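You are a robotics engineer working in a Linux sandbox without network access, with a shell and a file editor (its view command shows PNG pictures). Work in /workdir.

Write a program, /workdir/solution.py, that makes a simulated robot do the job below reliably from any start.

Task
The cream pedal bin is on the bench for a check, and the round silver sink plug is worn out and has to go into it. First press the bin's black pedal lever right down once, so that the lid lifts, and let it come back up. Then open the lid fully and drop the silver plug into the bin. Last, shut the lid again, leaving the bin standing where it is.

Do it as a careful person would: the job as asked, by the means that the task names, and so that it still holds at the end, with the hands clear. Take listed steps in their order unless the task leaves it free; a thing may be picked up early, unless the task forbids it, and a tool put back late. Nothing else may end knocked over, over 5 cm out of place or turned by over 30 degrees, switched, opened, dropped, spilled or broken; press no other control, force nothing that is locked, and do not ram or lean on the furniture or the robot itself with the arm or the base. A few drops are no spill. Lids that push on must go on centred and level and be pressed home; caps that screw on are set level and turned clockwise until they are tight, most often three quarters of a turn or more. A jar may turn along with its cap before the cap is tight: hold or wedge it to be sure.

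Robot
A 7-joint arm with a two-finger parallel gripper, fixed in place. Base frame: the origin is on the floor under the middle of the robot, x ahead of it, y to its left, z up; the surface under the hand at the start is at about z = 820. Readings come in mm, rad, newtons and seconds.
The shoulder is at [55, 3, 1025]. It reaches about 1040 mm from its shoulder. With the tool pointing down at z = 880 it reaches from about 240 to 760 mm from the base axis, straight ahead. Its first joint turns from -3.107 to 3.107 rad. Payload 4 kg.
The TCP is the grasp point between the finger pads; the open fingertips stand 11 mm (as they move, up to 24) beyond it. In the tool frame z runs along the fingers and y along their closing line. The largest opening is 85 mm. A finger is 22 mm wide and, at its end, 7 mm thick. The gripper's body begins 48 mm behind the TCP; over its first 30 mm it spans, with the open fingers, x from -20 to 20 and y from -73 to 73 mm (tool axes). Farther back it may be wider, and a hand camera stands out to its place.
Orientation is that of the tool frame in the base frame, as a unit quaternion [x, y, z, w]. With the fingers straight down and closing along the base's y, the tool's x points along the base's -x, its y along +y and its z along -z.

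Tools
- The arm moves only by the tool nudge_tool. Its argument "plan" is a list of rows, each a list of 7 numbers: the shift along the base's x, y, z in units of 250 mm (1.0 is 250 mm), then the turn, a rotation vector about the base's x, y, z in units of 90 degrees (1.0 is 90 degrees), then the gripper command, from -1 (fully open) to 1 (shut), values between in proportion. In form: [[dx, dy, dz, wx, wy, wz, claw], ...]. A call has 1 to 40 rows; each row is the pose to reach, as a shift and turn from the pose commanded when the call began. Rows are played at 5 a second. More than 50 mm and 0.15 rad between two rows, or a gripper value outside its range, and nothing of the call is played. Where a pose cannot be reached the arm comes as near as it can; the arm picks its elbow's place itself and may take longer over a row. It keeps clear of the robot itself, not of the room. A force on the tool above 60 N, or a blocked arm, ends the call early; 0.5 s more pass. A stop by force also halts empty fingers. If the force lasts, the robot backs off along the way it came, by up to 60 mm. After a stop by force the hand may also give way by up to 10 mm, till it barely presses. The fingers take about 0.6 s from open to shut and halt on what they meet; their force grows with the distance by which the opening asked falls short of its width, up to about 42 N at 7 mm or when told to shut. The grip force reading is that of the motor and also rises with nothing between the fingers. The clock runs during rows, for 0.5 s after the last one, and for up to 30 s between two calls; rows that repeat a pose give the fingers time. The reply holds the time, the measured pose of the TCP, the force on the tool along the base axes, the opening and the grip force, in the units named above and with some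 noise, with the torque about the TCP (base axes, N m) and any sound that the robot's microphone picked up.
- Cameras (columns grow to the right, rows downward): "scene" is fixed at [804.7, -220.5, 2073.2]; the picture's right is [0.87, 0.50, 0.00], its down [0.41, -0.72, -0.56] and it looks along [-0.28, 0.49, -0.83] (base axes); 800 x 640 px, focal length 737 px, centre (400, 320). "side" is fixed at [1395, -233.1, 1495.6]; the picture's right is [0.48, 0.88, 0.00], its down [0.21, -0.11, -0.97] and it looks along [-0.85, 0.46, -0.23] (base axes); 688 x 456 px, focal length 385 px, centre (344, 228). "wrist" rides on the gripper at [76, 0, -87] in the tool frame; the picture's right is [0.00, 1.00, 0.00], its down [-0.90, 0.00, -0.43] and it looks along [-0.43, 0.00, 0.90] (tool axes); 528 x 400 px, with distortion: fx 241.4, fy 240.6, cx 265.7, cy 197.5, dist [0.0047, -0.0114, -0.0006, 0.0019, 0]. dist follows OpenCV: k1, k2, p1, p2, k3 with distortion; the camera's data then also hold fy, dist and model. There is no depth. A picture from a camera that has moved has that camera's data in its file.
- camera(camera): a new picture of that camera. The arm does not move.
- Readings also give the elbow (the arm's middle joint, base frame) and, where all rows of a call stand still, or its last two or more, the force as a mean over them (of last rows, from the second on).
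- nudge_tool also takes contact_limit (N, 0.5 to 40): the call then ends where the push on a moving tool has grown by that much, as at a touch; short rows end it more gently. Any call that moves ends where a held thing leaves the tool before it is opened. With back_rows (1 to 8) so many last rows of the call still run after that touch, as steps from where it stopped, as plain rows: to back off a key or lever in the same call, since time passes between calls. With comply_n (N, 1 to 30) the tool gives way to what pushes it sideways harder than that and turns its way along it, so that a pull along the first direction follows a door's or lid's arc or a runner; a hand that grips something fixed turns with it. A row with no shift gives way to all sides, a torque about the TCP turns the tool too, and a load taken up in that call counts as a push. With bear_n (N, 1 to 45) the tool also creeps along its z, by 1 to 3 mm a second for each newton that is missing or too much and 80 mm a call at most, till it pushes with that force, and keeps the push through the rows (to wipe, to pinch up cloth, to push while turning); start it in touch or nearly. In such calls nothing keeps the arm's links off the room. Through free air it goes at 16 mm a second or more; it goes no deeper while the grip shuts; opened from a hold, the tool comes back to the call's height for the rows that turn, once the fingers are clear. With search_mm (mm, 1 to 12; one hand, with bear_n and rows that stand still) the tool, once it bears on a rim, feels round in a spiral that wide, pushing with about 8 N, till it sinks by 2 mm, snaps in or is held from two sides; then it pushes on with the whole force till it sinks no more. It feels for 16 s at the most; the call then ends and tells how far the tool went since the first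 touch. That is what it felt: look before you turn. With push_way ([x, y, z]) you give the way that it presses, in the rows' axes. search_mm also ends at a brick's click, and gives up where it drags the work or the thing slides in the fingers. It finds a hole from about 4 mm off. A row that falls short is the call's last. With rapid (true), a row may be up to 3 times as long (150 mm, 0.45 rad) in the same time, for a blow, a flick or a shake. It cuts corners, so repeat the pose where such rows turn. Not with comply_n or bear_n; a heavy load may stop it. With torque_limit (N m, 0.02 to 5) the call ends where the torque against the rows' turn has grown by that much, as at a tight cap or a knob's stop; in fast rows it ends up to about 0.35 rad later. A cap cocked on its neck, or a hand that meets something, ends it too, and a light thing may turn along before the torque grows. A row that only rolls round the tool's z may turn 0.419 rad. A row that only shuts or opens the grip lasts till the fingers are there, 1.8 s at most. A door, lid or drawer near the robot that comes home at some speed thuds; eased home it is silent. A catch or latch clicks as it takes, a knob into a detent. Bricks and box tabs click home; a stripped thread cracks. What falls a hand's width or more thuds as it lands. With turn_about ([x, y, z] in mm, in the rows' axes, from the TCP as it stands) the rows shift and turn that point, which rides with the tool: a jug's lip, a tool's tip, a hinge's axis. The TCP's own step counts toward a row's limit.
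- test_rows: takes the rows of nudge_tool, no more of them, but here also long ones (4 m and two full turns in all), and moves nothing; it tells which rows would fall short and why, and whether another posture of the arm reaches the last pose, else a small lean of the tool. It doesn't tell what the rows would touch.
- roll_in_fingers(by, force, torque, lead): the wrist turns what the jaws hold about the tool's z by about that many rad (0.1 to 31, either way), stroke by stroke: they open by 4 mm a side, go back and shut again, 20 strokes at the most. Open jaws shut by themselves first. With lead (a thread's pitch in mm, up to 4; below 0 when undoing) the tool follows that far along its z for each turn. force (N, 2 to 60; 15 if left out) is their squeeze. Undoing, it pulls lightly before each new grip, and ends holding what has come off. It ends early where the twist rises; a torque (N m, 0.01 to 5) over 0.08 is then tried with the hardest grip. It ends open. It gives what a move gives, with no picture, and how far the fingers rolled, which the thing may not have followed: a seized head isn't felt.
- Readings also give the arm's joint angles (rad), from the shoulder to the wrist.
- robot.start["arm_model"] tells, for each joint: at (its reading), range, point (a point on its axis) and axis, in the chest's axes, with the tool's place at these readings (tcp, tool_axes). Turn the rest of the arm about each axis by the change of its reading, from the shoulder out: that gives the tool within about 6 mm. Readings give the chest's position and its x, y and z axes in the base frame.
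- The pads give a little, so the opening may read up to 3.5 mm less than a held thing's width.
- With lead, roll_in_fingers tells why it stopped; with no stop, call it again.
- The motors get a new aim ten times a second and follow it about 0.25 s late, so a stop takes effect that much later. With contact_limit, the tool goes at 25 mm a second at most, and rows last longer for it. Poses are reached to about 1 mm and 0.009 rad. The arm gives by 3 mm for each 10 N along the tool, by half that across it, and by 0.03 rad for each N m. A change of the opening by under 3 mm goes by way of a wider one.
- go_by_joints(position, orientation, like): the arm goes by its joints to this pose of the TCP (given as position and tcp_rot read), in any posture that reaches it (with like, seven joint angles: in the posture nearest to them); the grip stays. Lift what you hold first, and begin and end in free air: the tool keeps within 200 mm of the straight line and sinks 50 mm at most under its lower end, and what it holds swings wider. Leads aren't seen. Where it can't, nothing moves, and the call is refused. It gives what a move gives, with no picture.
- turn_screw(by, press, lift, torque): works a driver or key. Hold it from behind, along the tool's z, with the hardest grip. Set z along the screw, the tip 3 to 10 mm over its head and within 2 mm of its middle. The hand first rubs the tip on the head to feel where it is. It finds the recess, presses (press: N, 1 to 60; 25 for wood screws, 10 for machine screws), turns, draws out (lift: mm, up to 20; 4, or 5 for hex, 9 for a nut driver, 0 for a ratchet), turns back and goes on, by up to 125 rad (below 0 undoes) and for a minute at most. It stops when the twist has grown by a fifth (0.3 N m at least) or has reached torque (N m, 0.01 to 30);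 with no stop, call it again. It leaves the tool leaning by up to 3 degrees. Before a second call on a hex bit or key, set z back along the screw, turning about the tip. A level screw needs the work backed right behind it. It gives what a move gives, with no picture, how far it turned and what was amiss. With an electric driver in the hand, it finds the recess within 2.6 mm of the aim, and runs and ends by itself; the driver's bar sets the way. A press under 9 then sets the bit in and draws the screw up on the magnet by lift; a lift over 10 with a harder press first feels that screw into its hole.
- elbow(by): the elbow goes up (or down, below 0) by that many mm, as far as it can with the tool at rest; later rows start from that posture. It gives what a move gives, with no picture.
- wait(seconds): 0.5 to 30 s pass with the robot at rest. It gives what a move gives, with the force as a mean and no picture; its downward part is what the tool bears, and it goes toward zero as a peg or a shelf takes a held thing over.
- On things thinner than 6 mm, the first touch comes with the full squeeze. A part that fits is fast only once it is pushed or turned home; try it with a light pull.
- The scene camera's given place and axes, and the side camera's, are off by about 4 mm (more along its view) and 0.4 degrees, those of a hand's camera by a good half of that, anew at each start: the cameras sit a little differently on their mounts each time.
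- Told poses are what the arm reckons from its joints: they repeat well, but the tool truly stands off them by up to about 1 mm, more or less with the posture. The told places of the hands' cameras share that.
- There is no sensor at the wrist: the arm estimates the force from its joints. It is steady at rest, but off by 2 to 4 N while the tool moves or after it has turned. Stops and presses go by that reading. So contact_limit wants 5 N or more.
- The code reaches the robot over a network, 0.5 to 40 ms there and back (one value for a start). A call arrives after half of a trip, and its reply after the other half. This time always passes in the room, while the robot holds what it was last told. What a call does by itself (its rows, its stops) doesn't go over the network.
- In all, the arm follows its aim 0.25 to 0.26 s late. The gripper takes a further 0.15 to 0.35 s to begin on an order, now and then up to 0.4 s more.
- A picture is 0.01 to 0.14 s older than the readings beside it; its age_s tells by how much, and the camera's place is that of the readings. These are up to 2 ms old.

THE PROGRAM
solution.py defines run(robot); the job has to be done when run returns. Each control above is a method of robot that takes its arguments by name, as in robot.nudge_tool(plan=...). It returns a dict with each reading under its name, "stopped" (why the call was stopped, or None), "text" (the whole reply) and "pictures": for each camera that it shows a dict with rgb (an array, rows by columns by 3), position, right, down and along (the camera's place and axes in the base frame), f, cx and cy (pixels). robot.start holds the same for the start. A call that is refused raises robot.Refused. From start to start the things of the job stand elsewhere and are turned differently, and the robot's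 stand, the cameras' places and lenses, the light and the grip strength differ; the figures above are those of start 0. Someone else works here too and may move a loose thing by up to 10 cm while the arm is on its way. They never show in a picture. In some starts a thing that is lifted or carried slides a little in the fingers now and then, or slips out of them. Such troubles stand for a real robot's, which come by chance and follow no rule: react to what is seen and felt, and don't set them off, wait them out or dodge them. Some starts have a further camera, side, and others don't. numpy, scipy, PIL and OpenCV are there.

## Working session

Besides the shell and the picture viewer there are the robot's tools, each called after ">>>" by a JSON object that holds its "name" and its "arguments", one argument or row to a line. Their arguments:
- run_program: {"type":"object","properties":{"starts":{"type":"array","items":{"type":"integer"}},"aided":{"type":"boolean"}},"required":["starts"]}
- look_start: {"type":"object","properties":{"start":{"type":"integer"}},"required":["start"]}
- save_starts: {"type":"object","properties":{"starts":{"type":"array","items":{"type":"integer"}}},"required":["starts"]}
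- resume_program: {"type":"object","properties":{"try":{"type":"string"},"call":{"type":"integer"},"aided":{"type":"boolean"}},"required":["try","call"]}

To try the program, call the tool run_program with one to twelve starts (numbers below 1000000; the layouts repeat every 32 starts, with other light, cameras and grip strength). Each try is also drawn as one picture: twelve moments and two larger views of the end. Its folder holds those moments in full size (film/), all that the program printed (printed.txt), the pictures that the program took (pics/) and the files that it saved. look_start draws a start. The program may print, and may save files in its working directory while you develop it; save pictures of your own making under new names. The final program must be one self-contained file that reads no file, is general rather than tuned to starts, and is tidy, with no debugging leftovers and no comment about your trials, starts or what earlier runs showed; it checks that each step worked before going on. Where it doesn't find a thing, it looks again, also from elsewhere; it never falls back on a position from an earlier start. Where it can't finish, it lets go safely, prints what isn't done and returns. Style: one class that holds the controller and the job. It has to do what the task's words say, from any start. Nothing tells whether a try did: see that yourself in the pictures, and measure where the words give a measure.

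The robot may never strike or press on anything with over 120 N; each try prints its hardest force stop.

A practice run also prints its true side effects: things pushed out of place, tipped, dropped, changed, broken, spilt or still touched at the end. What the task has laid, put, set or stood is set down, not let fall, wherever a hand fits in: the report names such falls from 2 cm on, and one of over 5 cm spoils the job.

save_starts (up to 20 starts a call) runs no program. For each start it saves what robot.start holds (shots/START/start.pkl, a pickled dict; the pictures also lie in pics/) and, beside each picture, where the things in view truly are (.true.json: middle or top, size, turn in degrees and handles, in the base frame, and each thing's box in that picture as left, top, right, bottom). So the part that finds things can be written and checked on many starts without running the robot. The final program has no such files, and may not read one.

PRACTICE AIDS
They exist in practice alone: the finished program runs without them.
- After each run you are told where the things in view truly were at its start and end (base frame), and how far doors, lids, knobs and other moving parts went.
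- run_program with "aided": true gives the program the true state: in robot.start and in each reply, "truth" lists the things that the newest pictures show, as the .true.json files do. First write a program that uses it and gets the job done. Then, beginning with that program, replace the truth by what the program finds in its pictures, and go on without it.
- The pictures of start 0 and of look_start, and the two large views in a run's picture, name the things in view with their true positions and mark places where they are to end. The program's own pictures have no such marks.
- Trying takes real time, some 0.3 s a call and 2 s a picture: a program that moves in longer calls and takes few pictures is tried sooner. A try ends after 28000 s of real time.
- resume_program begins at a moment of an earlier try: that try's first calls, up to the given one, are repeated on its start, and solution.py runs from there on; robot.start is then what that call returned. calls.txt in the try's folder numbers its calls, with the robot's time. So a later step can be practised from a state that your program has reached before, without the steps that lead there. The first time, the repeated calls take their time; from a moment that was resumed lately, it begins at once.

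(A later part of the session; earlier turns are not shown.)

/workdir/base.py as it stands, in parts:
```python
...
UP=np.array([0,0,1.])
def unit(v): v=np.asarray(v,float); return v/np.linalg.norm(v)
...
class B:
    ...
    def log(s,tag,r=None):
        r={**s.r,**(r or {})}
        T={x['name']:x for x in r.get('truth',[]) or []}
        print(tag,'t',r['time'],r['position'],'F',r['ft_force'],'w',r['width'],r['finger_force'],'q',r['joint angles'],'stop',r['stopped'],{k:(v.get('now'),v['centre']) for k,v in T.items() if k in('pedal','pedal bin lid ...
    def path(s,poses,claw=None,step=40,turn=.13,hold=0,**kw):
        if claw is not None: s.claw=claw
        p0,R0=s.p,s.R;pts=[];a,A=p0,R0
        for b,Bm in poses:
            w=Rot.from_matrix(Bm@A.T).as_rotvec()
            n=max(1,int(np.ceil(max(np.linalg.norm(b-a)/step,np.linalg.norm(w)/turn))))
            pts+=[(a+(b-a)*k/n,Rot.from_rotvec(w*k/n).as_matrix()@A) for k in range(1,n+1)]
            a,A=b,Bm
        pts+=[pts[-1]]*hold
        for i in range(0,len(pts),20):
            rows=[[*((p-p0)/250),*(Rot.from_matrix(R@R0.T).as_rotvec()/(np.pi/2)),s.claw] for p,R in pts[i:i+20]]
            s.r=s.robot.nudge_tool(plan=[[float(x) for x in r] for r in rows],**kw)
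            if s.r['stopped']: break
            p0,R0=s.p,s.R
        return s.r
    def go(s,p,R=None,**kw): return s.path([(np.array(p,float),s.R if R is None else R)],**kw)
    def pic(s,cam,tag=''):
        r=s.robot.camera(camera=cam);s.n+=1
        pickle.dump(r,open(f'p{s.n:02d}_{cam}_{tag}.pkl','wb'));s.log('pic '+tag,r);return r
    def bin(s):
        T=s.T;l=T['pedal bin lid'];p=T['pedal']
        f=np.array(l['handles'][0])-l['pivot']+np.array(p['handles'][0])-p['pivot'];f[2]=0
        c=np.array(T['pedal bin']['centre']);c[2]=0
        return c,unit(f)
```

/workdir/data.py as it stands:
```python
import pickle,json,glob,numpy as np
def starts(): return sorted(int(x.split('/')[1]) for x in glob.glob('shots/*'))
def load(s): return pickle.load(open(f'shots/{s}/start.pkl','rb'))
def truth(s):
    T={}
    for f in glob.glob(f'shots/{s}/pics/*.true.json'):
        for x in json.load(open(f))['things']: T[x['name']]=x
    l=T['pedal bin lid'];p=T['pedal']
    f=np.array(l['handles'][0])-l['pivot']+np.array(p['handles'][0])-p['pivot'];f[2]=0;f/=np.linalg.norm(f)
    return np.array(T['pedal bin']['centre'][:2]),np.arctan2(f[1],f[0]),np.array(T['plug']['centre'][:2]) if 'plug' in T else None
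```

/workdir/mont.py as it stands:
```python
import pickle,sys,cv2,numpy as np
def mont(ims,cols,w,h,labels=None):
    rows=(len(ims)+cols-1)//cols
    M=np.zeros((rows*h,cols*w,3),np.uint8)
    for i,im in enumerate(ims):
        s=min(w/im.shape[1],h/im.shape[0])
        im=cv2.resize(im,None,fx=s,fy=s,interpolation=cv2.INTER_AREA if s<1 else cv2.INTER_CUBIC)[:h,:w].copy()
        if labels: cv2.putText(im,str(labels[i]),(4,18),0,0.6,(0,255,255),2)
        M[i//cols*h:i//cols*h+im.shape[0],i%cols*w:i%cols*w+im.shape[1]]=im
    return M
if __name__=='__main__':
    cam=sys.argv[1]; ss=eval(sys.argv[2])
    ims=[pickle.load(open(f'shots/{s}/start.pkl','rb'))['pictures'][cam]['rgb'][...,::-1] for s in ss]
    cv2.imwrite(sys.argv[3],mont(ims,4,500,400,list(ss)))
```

```bash
cd /workdir; sed -E "s/q \[[^]]*\]//; s/'plug': \(None, \[[^]]*\]\),//; s/\(\"joints allow[^)]*\),?//; s/\('taken', ''\)//; s/pedal bin //" runs/003*/printed.txt | cut -c1-300 | head -56 | tail -40; cat runs/003*/calls.txt | head -12 | cut -c1-200
```

```text
pic b t 3.2 [608.6, -5.1, 909.8] F [-2.3, -1.6, -0.6] w 0.0 23.7  stop None {'pedal': (-0.0, [625.0, -12.0, 859.0]), 'lid': (-0.0, [763.0, -69.0, 1183.0]),  'pedal bin': (None, [764.0, -69.0, 992.0])} [ ]
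pic b t 3.2 [608.6, -5.1, 909.8] F [-2.3, -1.6, -0.6] w 0.0 23.7  stop None {'pedal': (-0.0, [625.0, -12.0, 859.0]), 'lid': (-0.0, [763.0, -69.0, 1183.0]),  'pedal bin': (None, [764.0, -69.0, 992.0])} [ ]
touch t 5.2 [608.7, -5.1, 890.0] F [-0.9, 1.9, 1.3] w 0.0 20.1  stop stopped in row 7: the force on the tool changed by as much as was asked; the commanded pose now lies on the row's line, as far along as the tool got {'pedal': (0.0, [625.0, -12.0, 859.0]), 'lid': (-0.0, [763.0, -69.0, 1183.0]),  'p
time: 5.2
position: [608.7, -5.1, 890.0]
tcp_rot: [0.187, 0.952, -0.047, 0.239]
ft_force: [-0.9, 1.9, 1.3]
moment: [-0.22, -0.07, -0.17]
width: 0.0
finger_force: 20.1
joint angles: [2.676, -0.627, 2.354, 1.913, 1.269, 0.693, 1.625]
elbow: [284.2, -95.1, 1368.0]
joints allow a turn about the tool's z of: [5.061, -1.396]
chest position: [0.1, 0.0, 1024.8]
chest axes: [[1.0, 0.0, 0.0], [0.0, 1.0, 0.0], [0.0, 0.0, 1.0]]
stopped in row 7: the force on the tool changed by as much as was asked; the commanded pose now lies on the row's line, as far along as the tool got
pic touch t 5.2 [608.7, -5.1, 890.0] F [-0.9, 1.9, 1.3] w 0.0 20.1  stop None {'pedal': (0.0, [625.0, -12.0, 859.0]), 'lid': (-0.0, [763.0, -69.0, 1183.0]),  'pedal bin': (None, [764.0, -69.0, 992.0])} [ ('stopped in row 7', "the force on the tool changed by as much as was asked; the commanded pose 
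pic press t 6.5 [608.9, -5.2, 889.9] F [-2.5, 2.2, 6.7] w 0.0 20.2  stop None {'pedal': (0.0, [625.0, -12.0, 859.0]), 'lid': (-0.0, [763.0, -69.0, 1183.0]),  'pedal bin': (None, [764.0, -69.0, 992.0])} [('mean force', [-2.49, 2.15, 6.73]),  ]
pic press t 7.8 [608.9, -5.2, 889.8] F [-3.5, 0.8, 11.5] w 0.0 19.4  stop None {'pedal': (0.0, [625.0, -12.0, 859.0]), 'lid': (-0.0, [763.0, -69.0, 1183.0]),  'pedal bin': (None, [764.0, -69.0, 992.0])} [('mean force', [-3.62, 0.92, 11.68]),  ]
pic press t 9.2 [608.8, -5.3, 888.6] F [-5.1, 1.1, 14.5] w 0.0 19.9  stop None {'pedal': (0.3, [625.0, -12.0, 858.0]), 'lid': (2.9, [764.0, -69.0, 1190.0]),  'pedal bin': (None, [764.0, -69.0, 992.0])} [('mean force', [-5.05, 0.6, 14.95]),  ]
pic press t 10.5 [608.4, -5.2, 885.6] F [-4.5, 0.1, 13.2] w 0.0 20.3  stop None {'pedal': (0.9, [625.0, -12.0, 855.0]), 'lid': (9.7, [767.0, -70.0, 1204.0]),  'pedal bin': (None, [764.0, -69.0, 992.0])} [('mean force', [-4.79, 1.06, 14.28]),  ]
pic press t 11.9 [608.8, -5.2, 882.0] F [-5.5, 1.3, 14.4] w 0.0 20.6  stop None {'pedal': (1.7, [625.0, -12.0, 852.0]), 'lid': (18.0, [773.0, -73.0, 1221.0]),  'pedal bin': (None, [764.0, -69.0, 992.0])} [('mean force', [-5.94, 1.26, 14.88]),  ]
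pic press t 13.2 [608.6, -5.2, 878.1] F [-4.5, 0.7, 13.6] w 0.0 20.3  stop None {'pedal': (2.5, [626.0, -12.0, 848.0]), 'lid': (26.5, [781.0, -76.0, 1238.0]),  'pedal bin': (None, [764.0, -69.0, 992.0])} [('mean force', [-5.48, 1.05, 14.5]),  ]
pic press t 14.5 [608.8, -5.1, 875.6] F [-4.4, 0.1, 13.6] w 0.0 19.8  stop None {'pedal': (3.2, [626.0, -12.0, 845.0]), 'lid': (33.4, [789.0, -80.0, 1250.0]),  'pedal bin': (None, [764.0, -69.0, 992.0])} [('mean force', [-4.4, 0.02, 13.67]),  ]
pic press t 15.9 [608.9, -5.3, 871.7] F [-3.0, 1.6, 11.0] w 0.0 20.0  stop None {'pedal': (4.0, [626.0, -12.0, 842.0]), 'lid': (41.9, [802.0, -85.0, 1264.0]),  'pedal bin': (None, [764.0, -69.0, 992.0])} [('mean force', [-3.44, 1.24, 12.3]),  ('heard', 'click'), ]
pic press t 17.2 [609.2, -5.2, 867.6] F [-3.3, 1.3, 9.9] w 0.0 20.5  stop None {'pedal': (4.9, [626.0, -12.0, 838.0]), 'lid': (51.6, [817.0, -91.0, 1277.0]),  'pedal bin': (None, [764.0, -69.0, 992.0])} [('mean force', [-3.71, 0.96, 10.67]),  ]
pic press t 18.6 [609.3, -5.4, 864.1] F [-1.6, 0.3, 8.8] w 0.0 19.7  stop None {'pedal': (5.7, [626.0, -12.0, 835.0]), 'lid': (59.3, [831.0, -97.0, 1285.0]),  'pedal bin': (None, [764.0, -69.0, 992.0])} [('mean force', [-2.19, 0.61, 8.99]),  ]
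pic press t 19.9 [609.7, -5.5, 860.2] F [-0.6, -0.3, 8.4] w 0.0 20.0  stop None {'pedal': (6.5, [627.0, -12.0, 831.0]), 'lid': (68.1, [848.0, -104.0, 1291.0]),  'pedal bin': (None, [764.0, -69.0, 992.0])} [('mean force', [-0.82, 0.04, 8.61]),  ]
pic press t 21.2 [609.6, -5.5, 860.1] F [-1.9, -0.4, 11.0] w 0.0 20.3  stop None {'pedal': (6.5, [627.0, -12.0, 831.0]), 'lid': (68.2, [848.0, -104.0, 1291.0]),  'pedal bin': (None, [764.0, -69.0, 992.0])} [('mean force', [-1.63, -0.36, 11.1]),  ]
pic press t 22.6 [609.6, -5.4, 860.0] F [-3.4, 0.3, 16.8] w 0.0 19.9  stop None {'pedal': (6.5, [627.0, -12.0, 831.0]), 'lid': (68.2, [849.0, -104.0, 1291.0]),  'pedal bin': (None, [764.0, -69.0, 992.0])} [('mean force', [-3.58, 0.28, 16.63]),  ]
pic press t 23.9 [609.5, -5.4, 860.0] F [-5.5, -0.7, 22.5] w 0.0 20.0  stop None {'pedal': (6.5, [627.0, -12.0, 831.0]), 'lid': (68.3, [849.0, -104.0, 1291.0]),  'pedal bin': (None, [764.0, -69.0, 992.0])} [('mean force', [-5.54, -0.64, 22.32]),  ]
pic press t 25.2 [609.6, -5.3, 859.9] F [-8.9, -1.8, 26.9] w 0.0 19.8  stop None {'pedal': (6.5, [627.0, -12.0, 831.0]), 'lid': (68.3, [849.0, -104.0, 1291.0]),  'pedal bin': (None, [764.0, -69.0, 992.0])} [('mean force', [-8.69, -1.82, 27.02]),  ]
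pic press t 26.6 [609.5, -5.3, 859.8] F [-7.6, -1.7, 32.2] w 0.0 20.0  stop None {'pedal': (6.5, [627.0, -12.0, 831.0]), 'lid': (68.3, [849.0, -104.0, 1291.0]),  'pedal bin': (None, [764.0, -69.0, 992.0])} [('mean force', [-7.63, -1.78, 32.55]),  ]
pic down t 26.6 [609.5, -5.3, 859.8] F [-7.6, -1.7, 32.2] w 0.0 20.0  stop None {'pedal': (6.5, [627.0, -12.0, 831.0]), 'lid': (68.3, [849.0, -104.0, 1291.0]),  'pedal bin': (None, [764.0, -69.0, 992.0])} [('mean force', [-7.63, -1.78, 32.55]),  ]
pic down t 26.6 [609.5, -5.3, 859.8] F [-7.6, -1.7, 32.2] w 0.0 20.0  stop None {'pedal': (6.5, [627.0, -12.0, 831.0]), 'lid': (68.3, [849.0, -104.0, 1291.0]),  'pedal bin': (None, [764.0, -69.0, 992.0])} [('mean force', [-7.63, -1.78, 32.55]),  ]
up t 28.1 [608.8, -4.8, 891.9] F [-0.6, 1.1, -1.9] w 0.0 23.8  stop None {'pedal': (-0.0, [625.0, -12.0, 859.0]), 'lid': (34.3, [791.0, -80.0, 1252.0]),  'pedal bin': (None, [764.0, -69.0, 992.0])} []
pic after t 28.1 [608.8, -4.8, 891.9] F [-0.6, 1.1, -1.9] w 0.0 23.8  stop None {'pedal': (-0.0, [625.0, -12.0, 859.0]), 'lid': (34.3, [791.0, -80.0, 1252.0]),  'pedal bin': (None, [764.0, -69.0, 992.0])} [ ]
w t 29.1 [608.8, -4.6, 891.7] F [-0.6, 0.0, -1.4] w 0.0 23.5  stop None {'pedal': (-0.0, [625.0, -12.0, 859.0]), 'lid': (-0.0, [763.0, -69.0, 1183.0]),  'pedal bin': (None, [764.0, -69.0, 992.0])} [('mean force', [-0.54, 0.3, -1.32]), ('heard', 'thud')]
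pic after t 29.1 [608.8, -4.6, 891.7] F [-0.6, 0.0, -1.4] w 0.0 23.5  stop None {'pedal': (-0.0, [625.0, -12.0, 859.0]), 'lid': (-0.0, [763.0, -69.0, 1183.0]),  'pedal bin': (None, [764.0, -69.0, 992.0])} [('mean force', [-0.54, 0.3, -1.32]), ('heard', 'thud'), ]
w t 30.1 [608.8, -4.7, 891.7] F [-0.8, 0.2, -1.7] w 0.0 23.7  stop None {'pedal': (-0.0, [625.0, -12.0, 859.0]), 'lid': (-0.0, [763.0, -69.0, 1183.0]),  'pedal bin': (None, [764.0, -69.0, 992.0])} [('mean force', [-0.46, 0.24, -1.43])]
1 1.9 s nudge_tool
2 1.9 s camera
3 3.2 s nudge_tool
4 3.2 s camera
5 3.2 s camera
6 5.2 s nudge_tool
7 5.2 s camera
8 6.5 s nudge_tool
9 6.5 s camera
10 7.8 s nudge_tool
11 7.8 s camera
12 9.2 s nudge_tool
```

View /workdir/runs/003_start6/film.png

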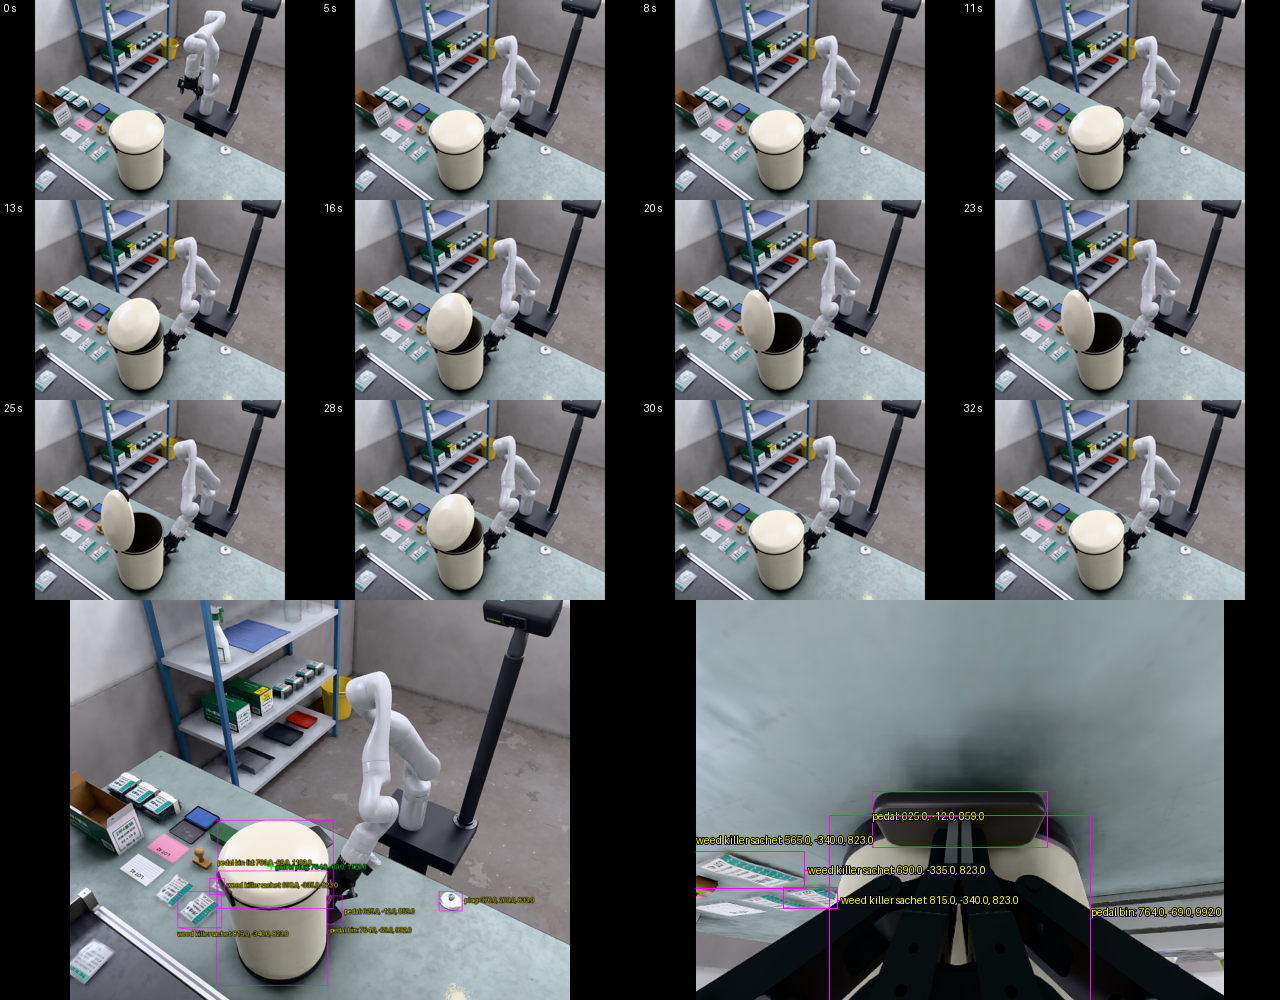

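```bash
cd /workdir; ls runs/003*/pics/*.png | tr '\n' ' '; python3 -c "
from mont import *
import glob
f=['002_wrist','004_wrist','005_side','040_side','041_wrist','039_scene']
cv2.imwrite('v/a.png',mont([cv2.imread(f'runs/003_start6/pics/{x}.png') for x in f],3,660,500))"
```

```text
runs/003_start6/pics/000_scene.png runs/003_start6/pics/000_side.png runs/003_start6/pics/000_wrist.png runs/003_start6/pics/002_wrist.png runs/003_start6/pics/004_wrist.png runs/003_start6/pics/005_side.png runs/003_start6/pics/008_scene.png runs/003_start6/pics/010_scene.png runs/003_start6/pics/012_scene.png runs/003_start6/pics/014_scene.png runs/003_start6/pics/016_scene.png runs/003_start6/pics/018_scene.png runs/003_start6/pics/020_scene.png runs/003_start6/pics/022_scene.png runs/003_start6/pics/024_scene.png runs/003_start6/pics/026_scene.png runs/003_start6/pics/028_scene.png runs/003_start6/pics/030_scene.png runs/003_start6/pics/032_scene.png runs/003_start6/pics/034_scene.png runs/003_start6/pics/036_scene.png runs/003_start6/pics/038_scene.png runs/003_start6/pics/040_scene.png runs/003_start6/pics/041_side.png runs/003_start6/pics/042_wrist.png runs/003_start6/pics/044_scene.png runs/003_start6/pics/046_scene.png runs/003_start6/pics/048_scene.png runs/003_start6/pics/050_scene.png [ WARN:0@0.068] global loadsave.cpp:275 findDecoder imread_('runs/003_start6/pics/040_side.png'): can't open/read file: check file path/integrity
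[ WARN:0@0.068] global loadsave.cpp:275 findDecoder imread_('runs/003_start6/pics/041_wrist.png'): can't open/read file: check file path/integrity
[ WARN:0@0.068] global loadsave.cpp:275 findDecoder imread_('runs/003_start6/pics/039_scene.png'): can't open/read file: check file path/integrity
Traceback (most recent call last):
  File "<string>", line 5, in <module>
    cv2.imwrite('v/a.png',mont([cv2.imread(f'runs/003_start6/pics/{x}.png') for x in f],3,660,500))
                          ~~~~^^^^^^^^^^^^^^^^^^^^^^^^^^^^^^^^^^^^^^^^^^^^^^^^^^^^^^^^^^^^^^^^^^^^
  File "/workdir/mont.py", line 6, in mont
    s=min(w/im.shape[1],h/im.shape[0])
            ^^^^^^^^
AttributeError: 'NoneType' object has no attribute 'shape'
```

View /workdir/v/a.png

```text
The path /workdir/v/a.png does not exist. Please provide a valid path.
```

```bash
cd /workdir; python3 -c "
from mont import *
import glob
f=['002_wrist','004_wrist','005_side','041_side','042_wrist','040_scene']
cv2.imwrite('v/a.png',mont([cv2.imread(f'runs/003_start6/pics/{x}.png') for x in f],3,660,500))"
```

```text
(no output)
```

View /workdir/v/a.png

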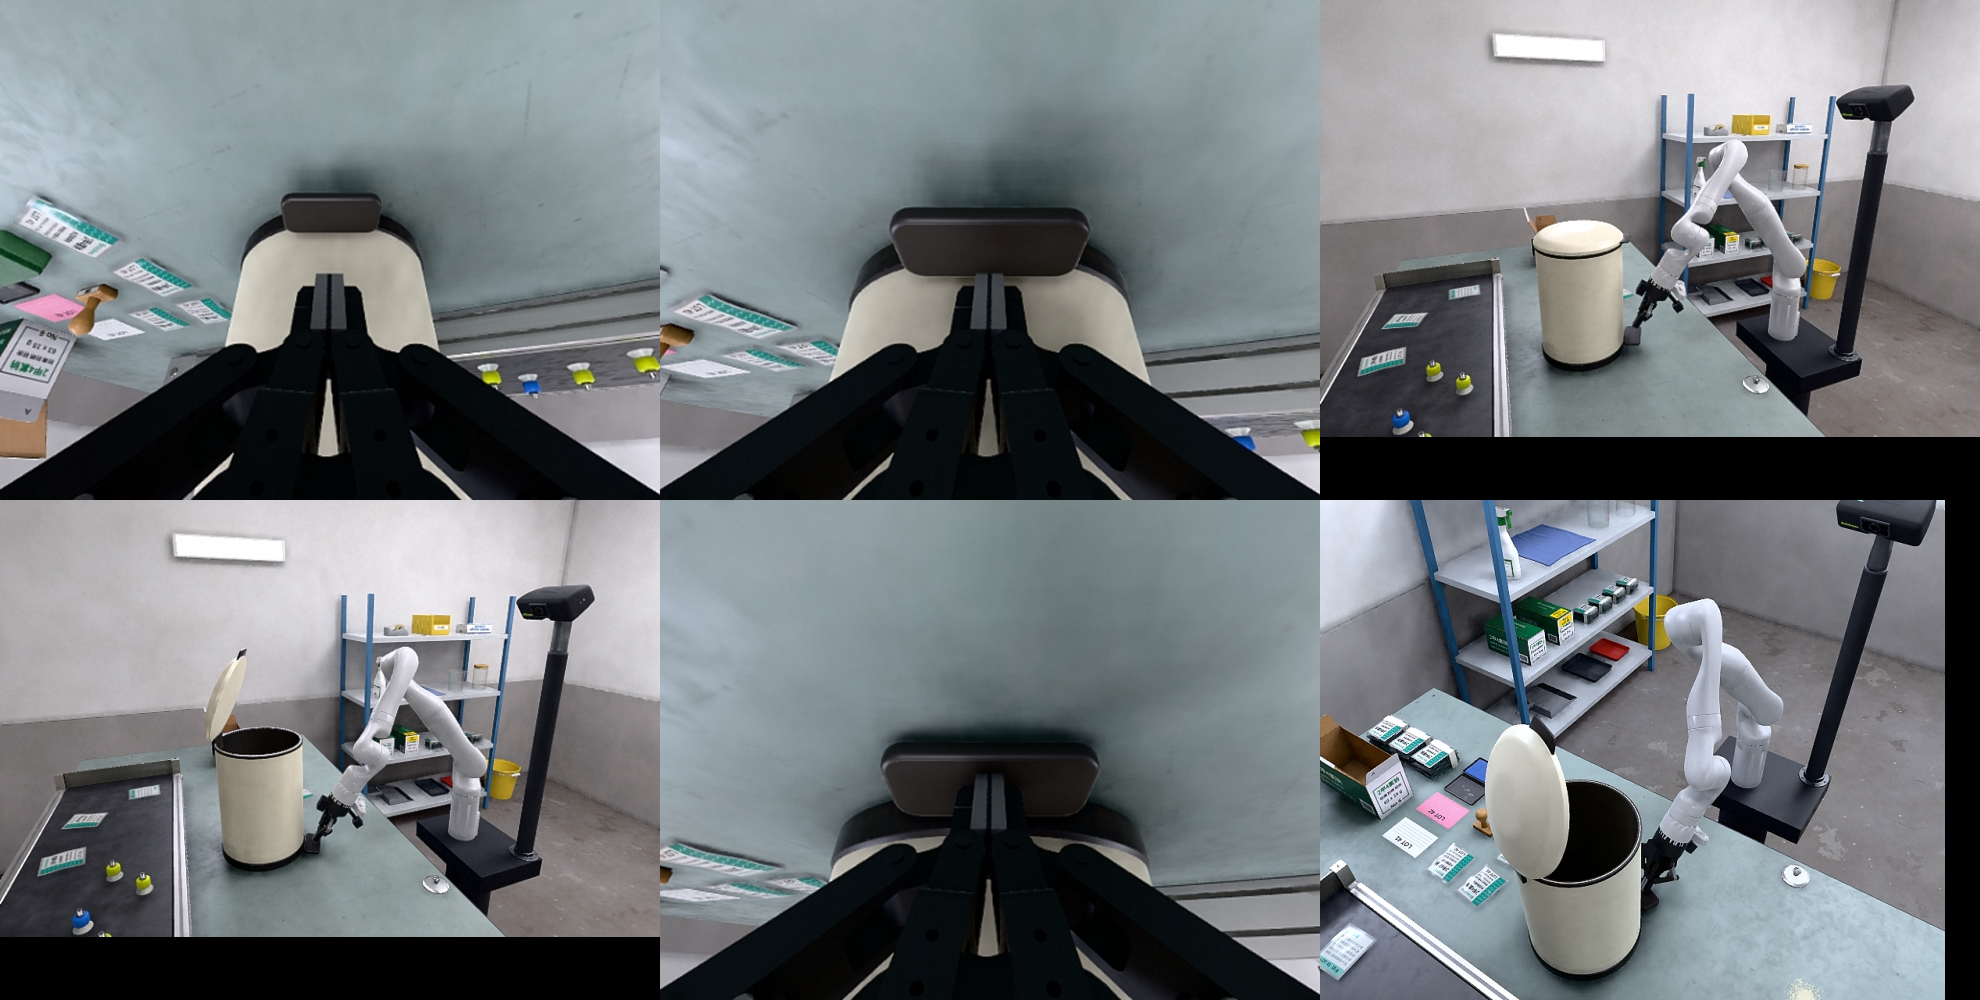

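```bash
cd /workdir; cat >> base.py <<'E'
def rodr(a,t):
    K=np.array([[0,-a[2],a[1]],[a[2],0,-a[0]],[-a[1],a[0],0]]);return np.eye(3)+np.sin(t)*K+(1-np.cos(t))*K@K
class Arm:
    def __init__(s,st):
        m=st['arm_model'];A=np.array(st['chest axes']).T;o=np.array(st['chest position'])
        s.at=np.array(m['at']);s.lo,s.hi=np.array(m['range']).T
        s.pt=np.array(m['point'])@A.T+o;s.ax=np.array([unit(A@a) for a in m['axis']])
        s.tcp=A@m['tcp']+o;s.R=Rot.from_matrix(A@np.array(m['tool_axes']).T).as_matrix()
    def fk(s,q):
        R=np.eye(3);t=np.zeros(3);P=[];X=[]
        for i in range(7):
            P.append(R@s.pt[i]+t);X.append(R@s.ax[i])
            R=R@rodr(s.ax[i],q[i]-s.at[i]);t=P[-1]-R@s.pt[i]
        return R@s.tcp+t,R@s.R,np.array(P),np.array(X)
    def ik(s,p,R,q,it=60):
        q=np.array(q,float)
        for _ in range(it):
            a,A,P,X=s.fk(q);e=np.r_[(p-a)/300,Rot.from_matrix(R@A.T).as_rotvec()]
            if np.linalg.norm(e)<1e-3: return q
            J=np.vstack([np.cross(X,a-P).T/300,X.T]);d=J.T@np.linalg.solve(J@J.T+1e-3*np.eye(6),e)
            q=np.clip(q+d*min(1,.4/abs(d).max()),s.lo+.1,s.hi-.1)
E
python3 - <<'E'
s=open('/workdir/base.py').read()
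i=s.index("        print(tag");j=s.index("    def path")
s=s[:i]+"""        print(tag,r['time'],r['position'],'F',r['ft_force'],'w',r['width'],'q',np.round(r['joint angles'],2).tolist(),r['stopped'] or '',r.get('heard',''),[(v.get('now',v['centre'])) for k,v in T.items() if k in('pedal','pedal bin lid','plug','pedal bin')])\n"""+s[j:]
open('/workdir/base.py','w').write(s)
E
cat > exp.py <<'E'
def run(robot):
    s=B(robot);c,f=s.bin();l=np.cross(UP,f);arm=Arm(robot.start)
    H=c-f*125+UP*1169
    def pose(th,al,rad,off,lat=0):
        th,al=np.radians([th,al]);e=f*np.cos(th)+UP*np.sin(th);n=UP*np.cos(th)-f*np.sin(th)
        z=-e*np.cos(al)+n*np.sin(al);y=e*np.sin(al)+n*np.cos(al);R=np.column_stack([np.cross(y,z),y,z])
        return H+e*rad+n*off+l*lat-R@[0,-42.5,11],R
    def joints(p,R,seed):
        q=arm.ik(p,R,seed);print('want',np.round(q,2))
        s.r=robot.go_by_joints(position=list(map(float,p)),orientation=Rot.from_matrix(R).as_quat().tolist(),like=q.tolist());s.log('joints');print(s.r['text'].split('chest axes')[1][55:])
    p,R=pose(0,-20,380,20)
    joints(p,R,[0,-.4,0,2.3,0,0.1,1.5]);s.pic('wrist','far')
    s.go(*pose(0,-15,290,-40));s.log('near');s.pic('wrist','near')
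    s.go(*pose(0,-10,257,-15));s.log('in');s.pic('wrist','in');s.pic('side','in')
    for off in(-8,-5,-2,1,4): s.go(*pose(0,-10,257,off));s.log(f'off{off}')
    for th in (10,20,30,40):
        s.go(*pose(th,th*.8-10,257,0));s.log(f'th{th}')
    s.pic('wrist','40');s.pic('side','40')
    for th in (50,60,70,75,78,80,82,84,86,88,90):
        s.go(*pose(th,th*.97-15,259,0),step=15);s.log(f'th{th}')
    s.r=robot.wait(seconds=2);s.log('w');s.pic('wrist','open');s.pic('side','open')
    s.go(s.p-s.R[:,2]*120-UP*60);s.log('back');s.pic('wrist','back');s.pic('scene','back')
    print(robot.test_rows(plan=[[1.5,0,0,0,0,0,-1]]));print(robot.test_rows(plan=[[-.2,0,0,0,0,0,-1]]))
E
cat base.py exp.py > solution.py; python3 -c "
from base import *;from data import *
a=Arm(load(6));print(a.fk([2.648, -0.644, 2.307, 1.892, 1.241, 0.731, 1.653])[0],a.fk([2.417, -0.264, 2.011, 1.936, 0.777, 0.859, 1.943])[0]);np.set_printoptions(suppress=True,precision=2);print(a.fk(np.zeros(7)))"
```

```text
[609.06236044  -4.21942562 891.61485813] [ 523.35557522   30.1227662  1019.30945482]
(array([  59.98,    1.36, 2069.37]), array([[-1.,  0., -0.],
       [-0., -1.,  0.],
       [-0.,  0.,  1.]]), array([[  60.1 ,    0.  ,  896.4 ],
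       [  60.11,   -5.39, 1024.8 ],
       [  60.14,  -11.69, 1235.23],
       [  60.17,   -5.38, 1445.55],
       [  60.15,    1.01, 1653.93],
       [  60.11,    1.24, 1759.87],
       [  60.04,    1.34, 1927.37]]), array([[ 0.,  0.,  1.],
       [ 0.,  1.,  0.],
       [ 0.,  0., -1.],
       [ 0.,  1., -0.],
       [ 0., -0., -1.],
       [ 0.,  1., -0.],
       [ 0., -0., -1.]]))
```

>>> {"name": "run_program", "arguments": {
  "starts": [6],
  "aided": true
}}

```text
start 6: the program crashed; ended at 0 s after 1 calls; force stops 0; side effects: none; picture: runs/004_start6/film.png
truly, at the start (base frame, mm): pedal middle [625.0, -12.0, 859.0], turned to -0.0 degrees (shut 0.0, open 6.0); pedal bin lid middle [763.0, -69.0, 1183.0], turned to -0.0 degrees (shut 0.0, open 94.0); plug middle [376.0, 269.0, 833.0], turned -33.0 degrees; pedal bin middle [764.0, -69.0, 992.0], turned -112.0 degrees
truly, at the end (base frame, mm): pedal middle [625.0, -12.0, 859.0], turned to -0.0 degrees (shut 0.0, open 6.0); pedal bin lid middle [763.0, -69.0, 1183.0], turned to -0.0 degrees (shut 0.0, open 94.0); plug middle [376.0, 269.0, 833.0], turned -33.0 degrees; pedal bin middle [764.0, -69.0, 992.0], turned -112.0 degrees
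truly, parts that move: pedal turns from 0 (shut) to 6 (open) degrees: -0 at the start, -0 to -0 on the way, -0 at the end; pedal bin lid turns from 0 (shut) to 94 (open) degrees: -0 at the start, -0 to -0 on the way, -0 at the end
want [-1.17 -0.58 -1.04  2.01 -0.05  0.28  1.1 ]
Traceback (most recent call last):
  File "solution.py", line 75, in run
    joints(p,R,[0,-.4,0,2.3,0,0.1,1.5]);s.pic('wrist','far')
    ~~~~~~^^^^^^^^^^^^^^^^^^^^^^^^^^^^^
  File "solution.py", line 73, in joints
    s.r=robot.go_by_joints(position=list(map(float,p)),orientation=Rot.from_matrix(R).as_quat().tolist(),like=q.tolist());s.log('joints');print(s.r['text'].split('chest axes')[1][55:])
        ~~~~~~~~~~~~~~~~~~^^^^^^^^^^^^^^^^^^^^^^^^^^^^^^^^^^^^^^^^^^^^^^^^^^^^^^^^^^^^^^^^^^^^^^^^^^^^^^^^^^^^^^^^^^^^^^^
Refused: it found no way there; nothing moved
```

```bash
cd /workdir; cat > draw.py <<'E'
import cv2,numpy as np
from data import *
from mont import mont
from base import *
def proj(c,P):
    d=np.asarray(P,float)-c['position'];z=d@c['along'];return np.stack([c['cx']+c['f']*(d@c['right'])/z,c['cy']+c.get('fy',c['f'])*(d@c['down'])/z],-1)
def line(im,c,P,col=(0,0,255),k=1):
    cv2.polylines(im,[np.int32(((proj(c,P))*k-.5)*16)],False,col,1,cv2.LINE_AA,4)
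if __name__=='__main__':
  ims=[]
  for s,cam in[(16,'scene'),(8,'scene'),(0,'side'),(2,'scene'),(14,'scene'),(6,'side')]:
    d=load(s);c=d['pictures'][cam];im=c['rgb'][...,::-1].copy()
    a=Arm(d);p,R,P,X=a.fk(d['joint angles'])
    line(im,c,np.vstack([P,p]));line(im,c,[[-100,100,896],[-100,100,1700]],(0,255,0))
    for z in(1500,1600,1700): line(im,c,[[-150,100,z],[-50,100,z],[-100,100,z],[-100,50,z],[-100,150,z]],(0,255,0))
    line(im,c,[[130,-100,896],[130,100,896],[-130,100,896],[-130,-100,896],[130,-100,896]],(255,255,0))
    ims.append(im)
  cv2.imwrite('v/a.png',mont(ims,3,667,534))
E
python3 draw.py
```

```text
(no output)
```

View /workdir/v/a.png

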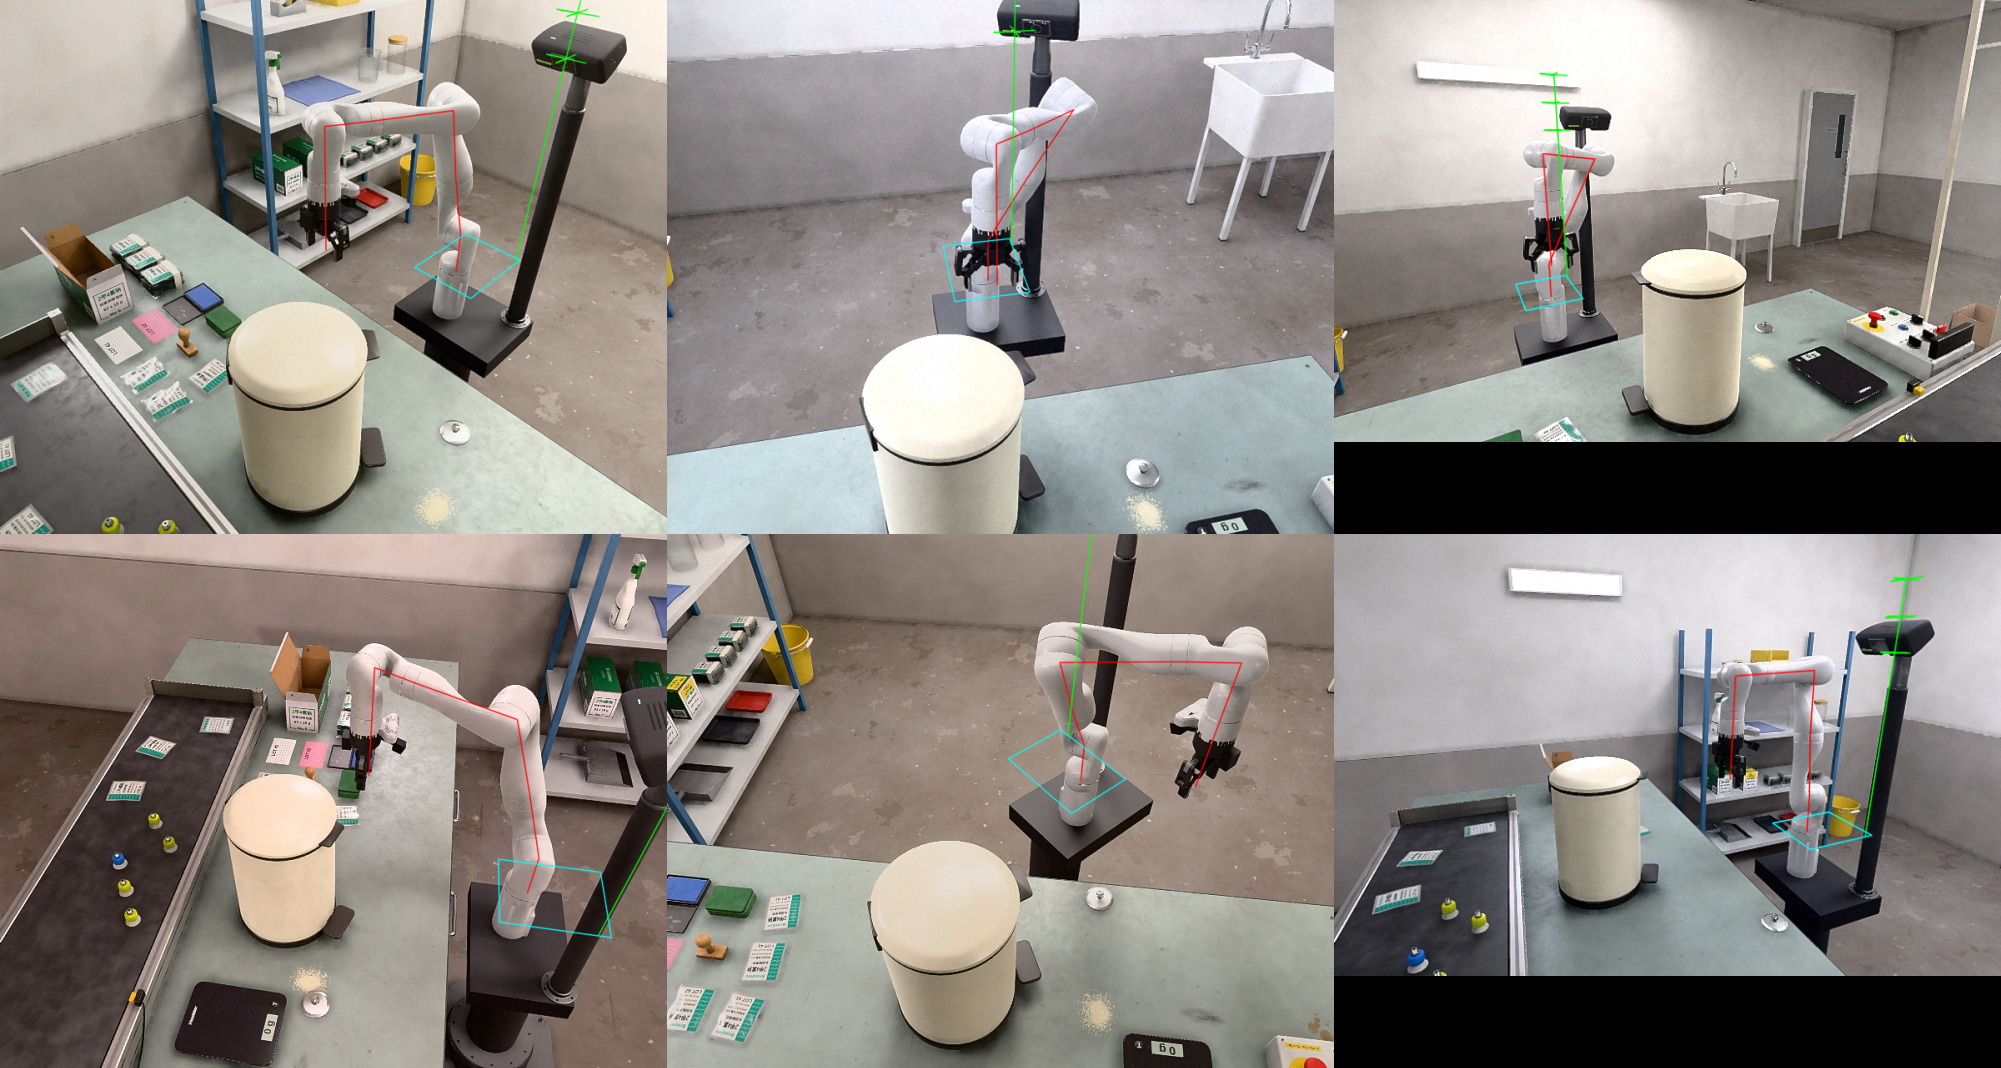

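```bash
cd /workdir; cat > t1.py <<'E'
from draw import *
np.set_printoptions(suppress=True,precision=2)
def tri(obs):
    A=np.zeros((3,3));b=np.zeros(3)
    for c,u,v in obs:
        d=unit(c['along']+c['right']*(u-c['cx'])/c['f']+c['down']*(v-c['cy'])/c['f']);M=np.eye(3)-np.outer(d,d);A+=M;b+=M@c['position']
    return np.linalg.solve(A,b)
C=lambda s,c='scene':load(s)['pictures'][c]
k=1/.834;k2=688/667
print(tri([(C(16),515*k,320*k),(C(8),366*k,290*k),(C(2),558*k,459*k),(C(6,'side'),(1864-1334)*k2,(893-534)*k2)]))
print(tri([(C(16),580*k,52*k),(C(8),371*k,18*k),(C(0,'side'),(1585-1334)*k2,118*k2),(C(6,'side'),(1895-1334)*k2,(638-534)*k2)]))
d=load(6);a=Arm(d);q=np.array(d['joint angles'])
for q2 in ([2.417,-0.264,2.011,1.936,0.777,0.859,1.943],[2.676,-0.627,2.354,1.913,1.269,0.693,1.625]):
    p0,R0,_,_=a.fk(q);p1,R1,P,_=a.fk(q2);w=Rot.from_matrix(R1@R0.T).as_rotvec()
    for t in np.linspace(0,1,30): q=a.ik(p0+(p1-p0)*t,Rot.from_rotvec(w*t).as_matrix()@R0,q)
    print(q,q2,a.fk(q)[2][3],P[3]);q=np.array(q2)
E
python3 t1.py
```

```text
[-50.14 165.93 739.37]
[ -19.32  160.03 1543.35]
[ 1.29  0.31  1.33  1.94 -0.16  0.68  2.8 ] [2.417, -0.264, 2.011, 1.936, 0.777, 0.859, 1.943] [ 106.68  125.97 1423.72] [ 147.73  -58.33 1432.46]
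[ 2.67 -0.63  2.35  1.91  1.27  0.7   1.62] [2.676, -0.627, 2.354, 1.913, 1.269, 0.693, 1.625] [ 284.87  -95.39 1367.85] [ 284.7   -94.78 1368.14]
```

```bash
cd /workdir; python3 - <<'E'
s=open('exp.py').read()
s=s.replace("joints(p,R,[0,-.4,0,2.3,0,0.1,1.5])","joints(p,R,[-.2,-.1,0,2.2,0,-0.3,-1.5])").replace("pose(0,-20,380,20)","pose(0,-10,350,-20)")
open('exp.py','w').write(s)
E
cat base.py exp.py > solution.py
```

```text
(no output)
```

>>> {"name": "run_program", "arguments": {
  "starts": [19],
  "aided": true
}}

```text
start 19: the program ran to its end; ended at 34 s after 37 calls; force stops 0; side effects: none; picture: runs/005_start19/film.png
truly, at the start (base frame, mm): pedal middle [621.0, -231.0, 859.0], turned to -0.0 degrees (shut 0.0, open 6.0); pedal bin lid middle [732.0, -330.0, 1183.0], turned to -0.0 degrees (shut 0.0, open 94.0); plug middle [810.0, 240.0, 833.0], turned -86.0 degrees; pedal bin middle [733.0, -331.0, 992.0], turned -132.0 degrees
truly, at the end (base frame, mm): pedal middle [621.0, -231.0, 859.0], turned to -0.0 degrees (shut 0.0, open 6.0); pedal bin lid middle [732.0, -330.0, 1183.0], turned to -0.0 degrees (shut 0.0, open 94.0); plug middle [810.0, 240.0, 833.0], turned -86.0 degrees; pedal bin middle [733.0, -331.0, 992.0], turned -132.0 degrees
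truly, parts that move: pedal turns from 0 (shut) to 6 (open) degrees: -0 at the start, -0 to -0 on the way, -0 at the end; pedal bin lid turns from 0 (shut) to 94 (open) degrees: -0 at the start, -0 to 62.7 on the way, -0 at the end
]
back 34.3 [656.7, -260.4, 1415.3] F [-2.2, 0.9, -3.6] w 85.1 q [-2.52, -0.65, -1.26, 1.18, 2.15, -0.8, -1.31]  thud [-0.0, -0.0, [810.0, 240.0, 833.0], [733.0, -331.0, 992.0]]
pic back 34.3 [656.7, -260.4, 1415.3] F [-2.2, 0.9, -3.6] w 85.1 q [-2.52, -0.65, -1.26, 1.18, 2.15, -0.8, -1.31]  thud [-0.0, -0.0, [810.0, 240.0, 833.0], [733.0, -331.0, 992.0]]
pic back 34.3 [656.7, -260.4, 1415.3] F [-2.2, 0.9, -3.6] w 85.1 q [-2.52, -0.65, -1.26, 1.18, 2.15, -0.8, -1.31]  thud [-0.0, -0.0, [810.0, 240.0, 833.0], [733.0, -331.0, 992.0]]
{'stopped': None, 'text': 'would fall short: row 1 (row 1: joint 1 at its end (1 is at the shoulder); short by 210.0 mm and 0.0 rad; no clear posture reaches the last pose from here)', 'would fall short': 'row 1 (row 1: joint 1 at its end (1 is at the shoulder); short by 210.0 mm and 0.0 rad; no clear posture reaches the last pose from here)', 'truth': [{'name': 'pedal', 'centre': [621.0, -231.0, 859.0], 'handles': [[619.0, -229.0, 864.0]], 'moves': 'turns', 'axis': [-0.67, -0.74, 0.0], 'pivot': [803.0, -394.0, 856.0], 'now': -0.0, 'shut_open': [0.0, 6.0]}, {'name': 'pedal bin lid', 'centre': [732.0, -330.0, 1183.0], 'handles': [[631.0, -239.0, 1171.0]], 'moves': 'turns', 'axis': [0.67, 0.74, 0.0], 'pivot': [826.0, -414.0, 1169.0], 'now': -0.0, 'shut_open': [0.0, 94.0]}, {'name': 'plug', 'centre': [810.0, 240.0, 833.0], 'size': [68.0, 68.0, 27.0], 'yaw': -86.0, 'tilt': 0, 'foot_top_z': [820.0, 847.0], 'handles': [[810.0, 240.0, 842.0]]}, {'name': 'pedal bin', 'centre': [733.0, -331.0, 992.0], 'size': [250.0, 250.0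, 345.0], 'yaw': -132.0, 'tilt': 0, 'foot_top_z': [820.0, 1165.0]}], 'pictures': {}}
{'stopped': None, 'text': 'every row is in reach', 'every row is in reach': '', 'truth': [{'name': 'pedal', 'centre': [621.0, -231.0, 859.0], 'handles': [[619.0, -229.0, 864.0]], 'moves': 'turns', 'axis': [-0.67, -0.74, 0.0], 'pivot': [803.0, -394.0, 856.0], 'now': -0.0, 'shut_open': [0.0, 6.0]}, {'name': 'pedal bin lid', 'centre': [732.0, -330.0, 1183.0], 'handles': [[631.0, -239.0, 1171.0]], 'moves': 'turns', 'axis': [0.67, 0.74, 0.0], 'pivot': [826.0, -414.0, 1169.0], 'now': -0.0, 'shut_open': [0.0, 94.0]}, {'name': 'plug', 'centre': [810.0, 240.0, 833.0], 'size': [68.0, 68.0, 27.0], 'yaw': -86.0, 'tilt': 0, 'foot_top_z': [820.0, 847.0], 'handles': [[810.0, 240.0, 842.0]]}, {'name': 'pedal bin', 'centre': [733.0, -331.0, 992.0], 'size': [250.0, 250.0, 345.0], 'yaw': -132.0, 'tilt': 0, 'foot_top_z': [820.0, 1165.0]}], 'pictures': {}}
```

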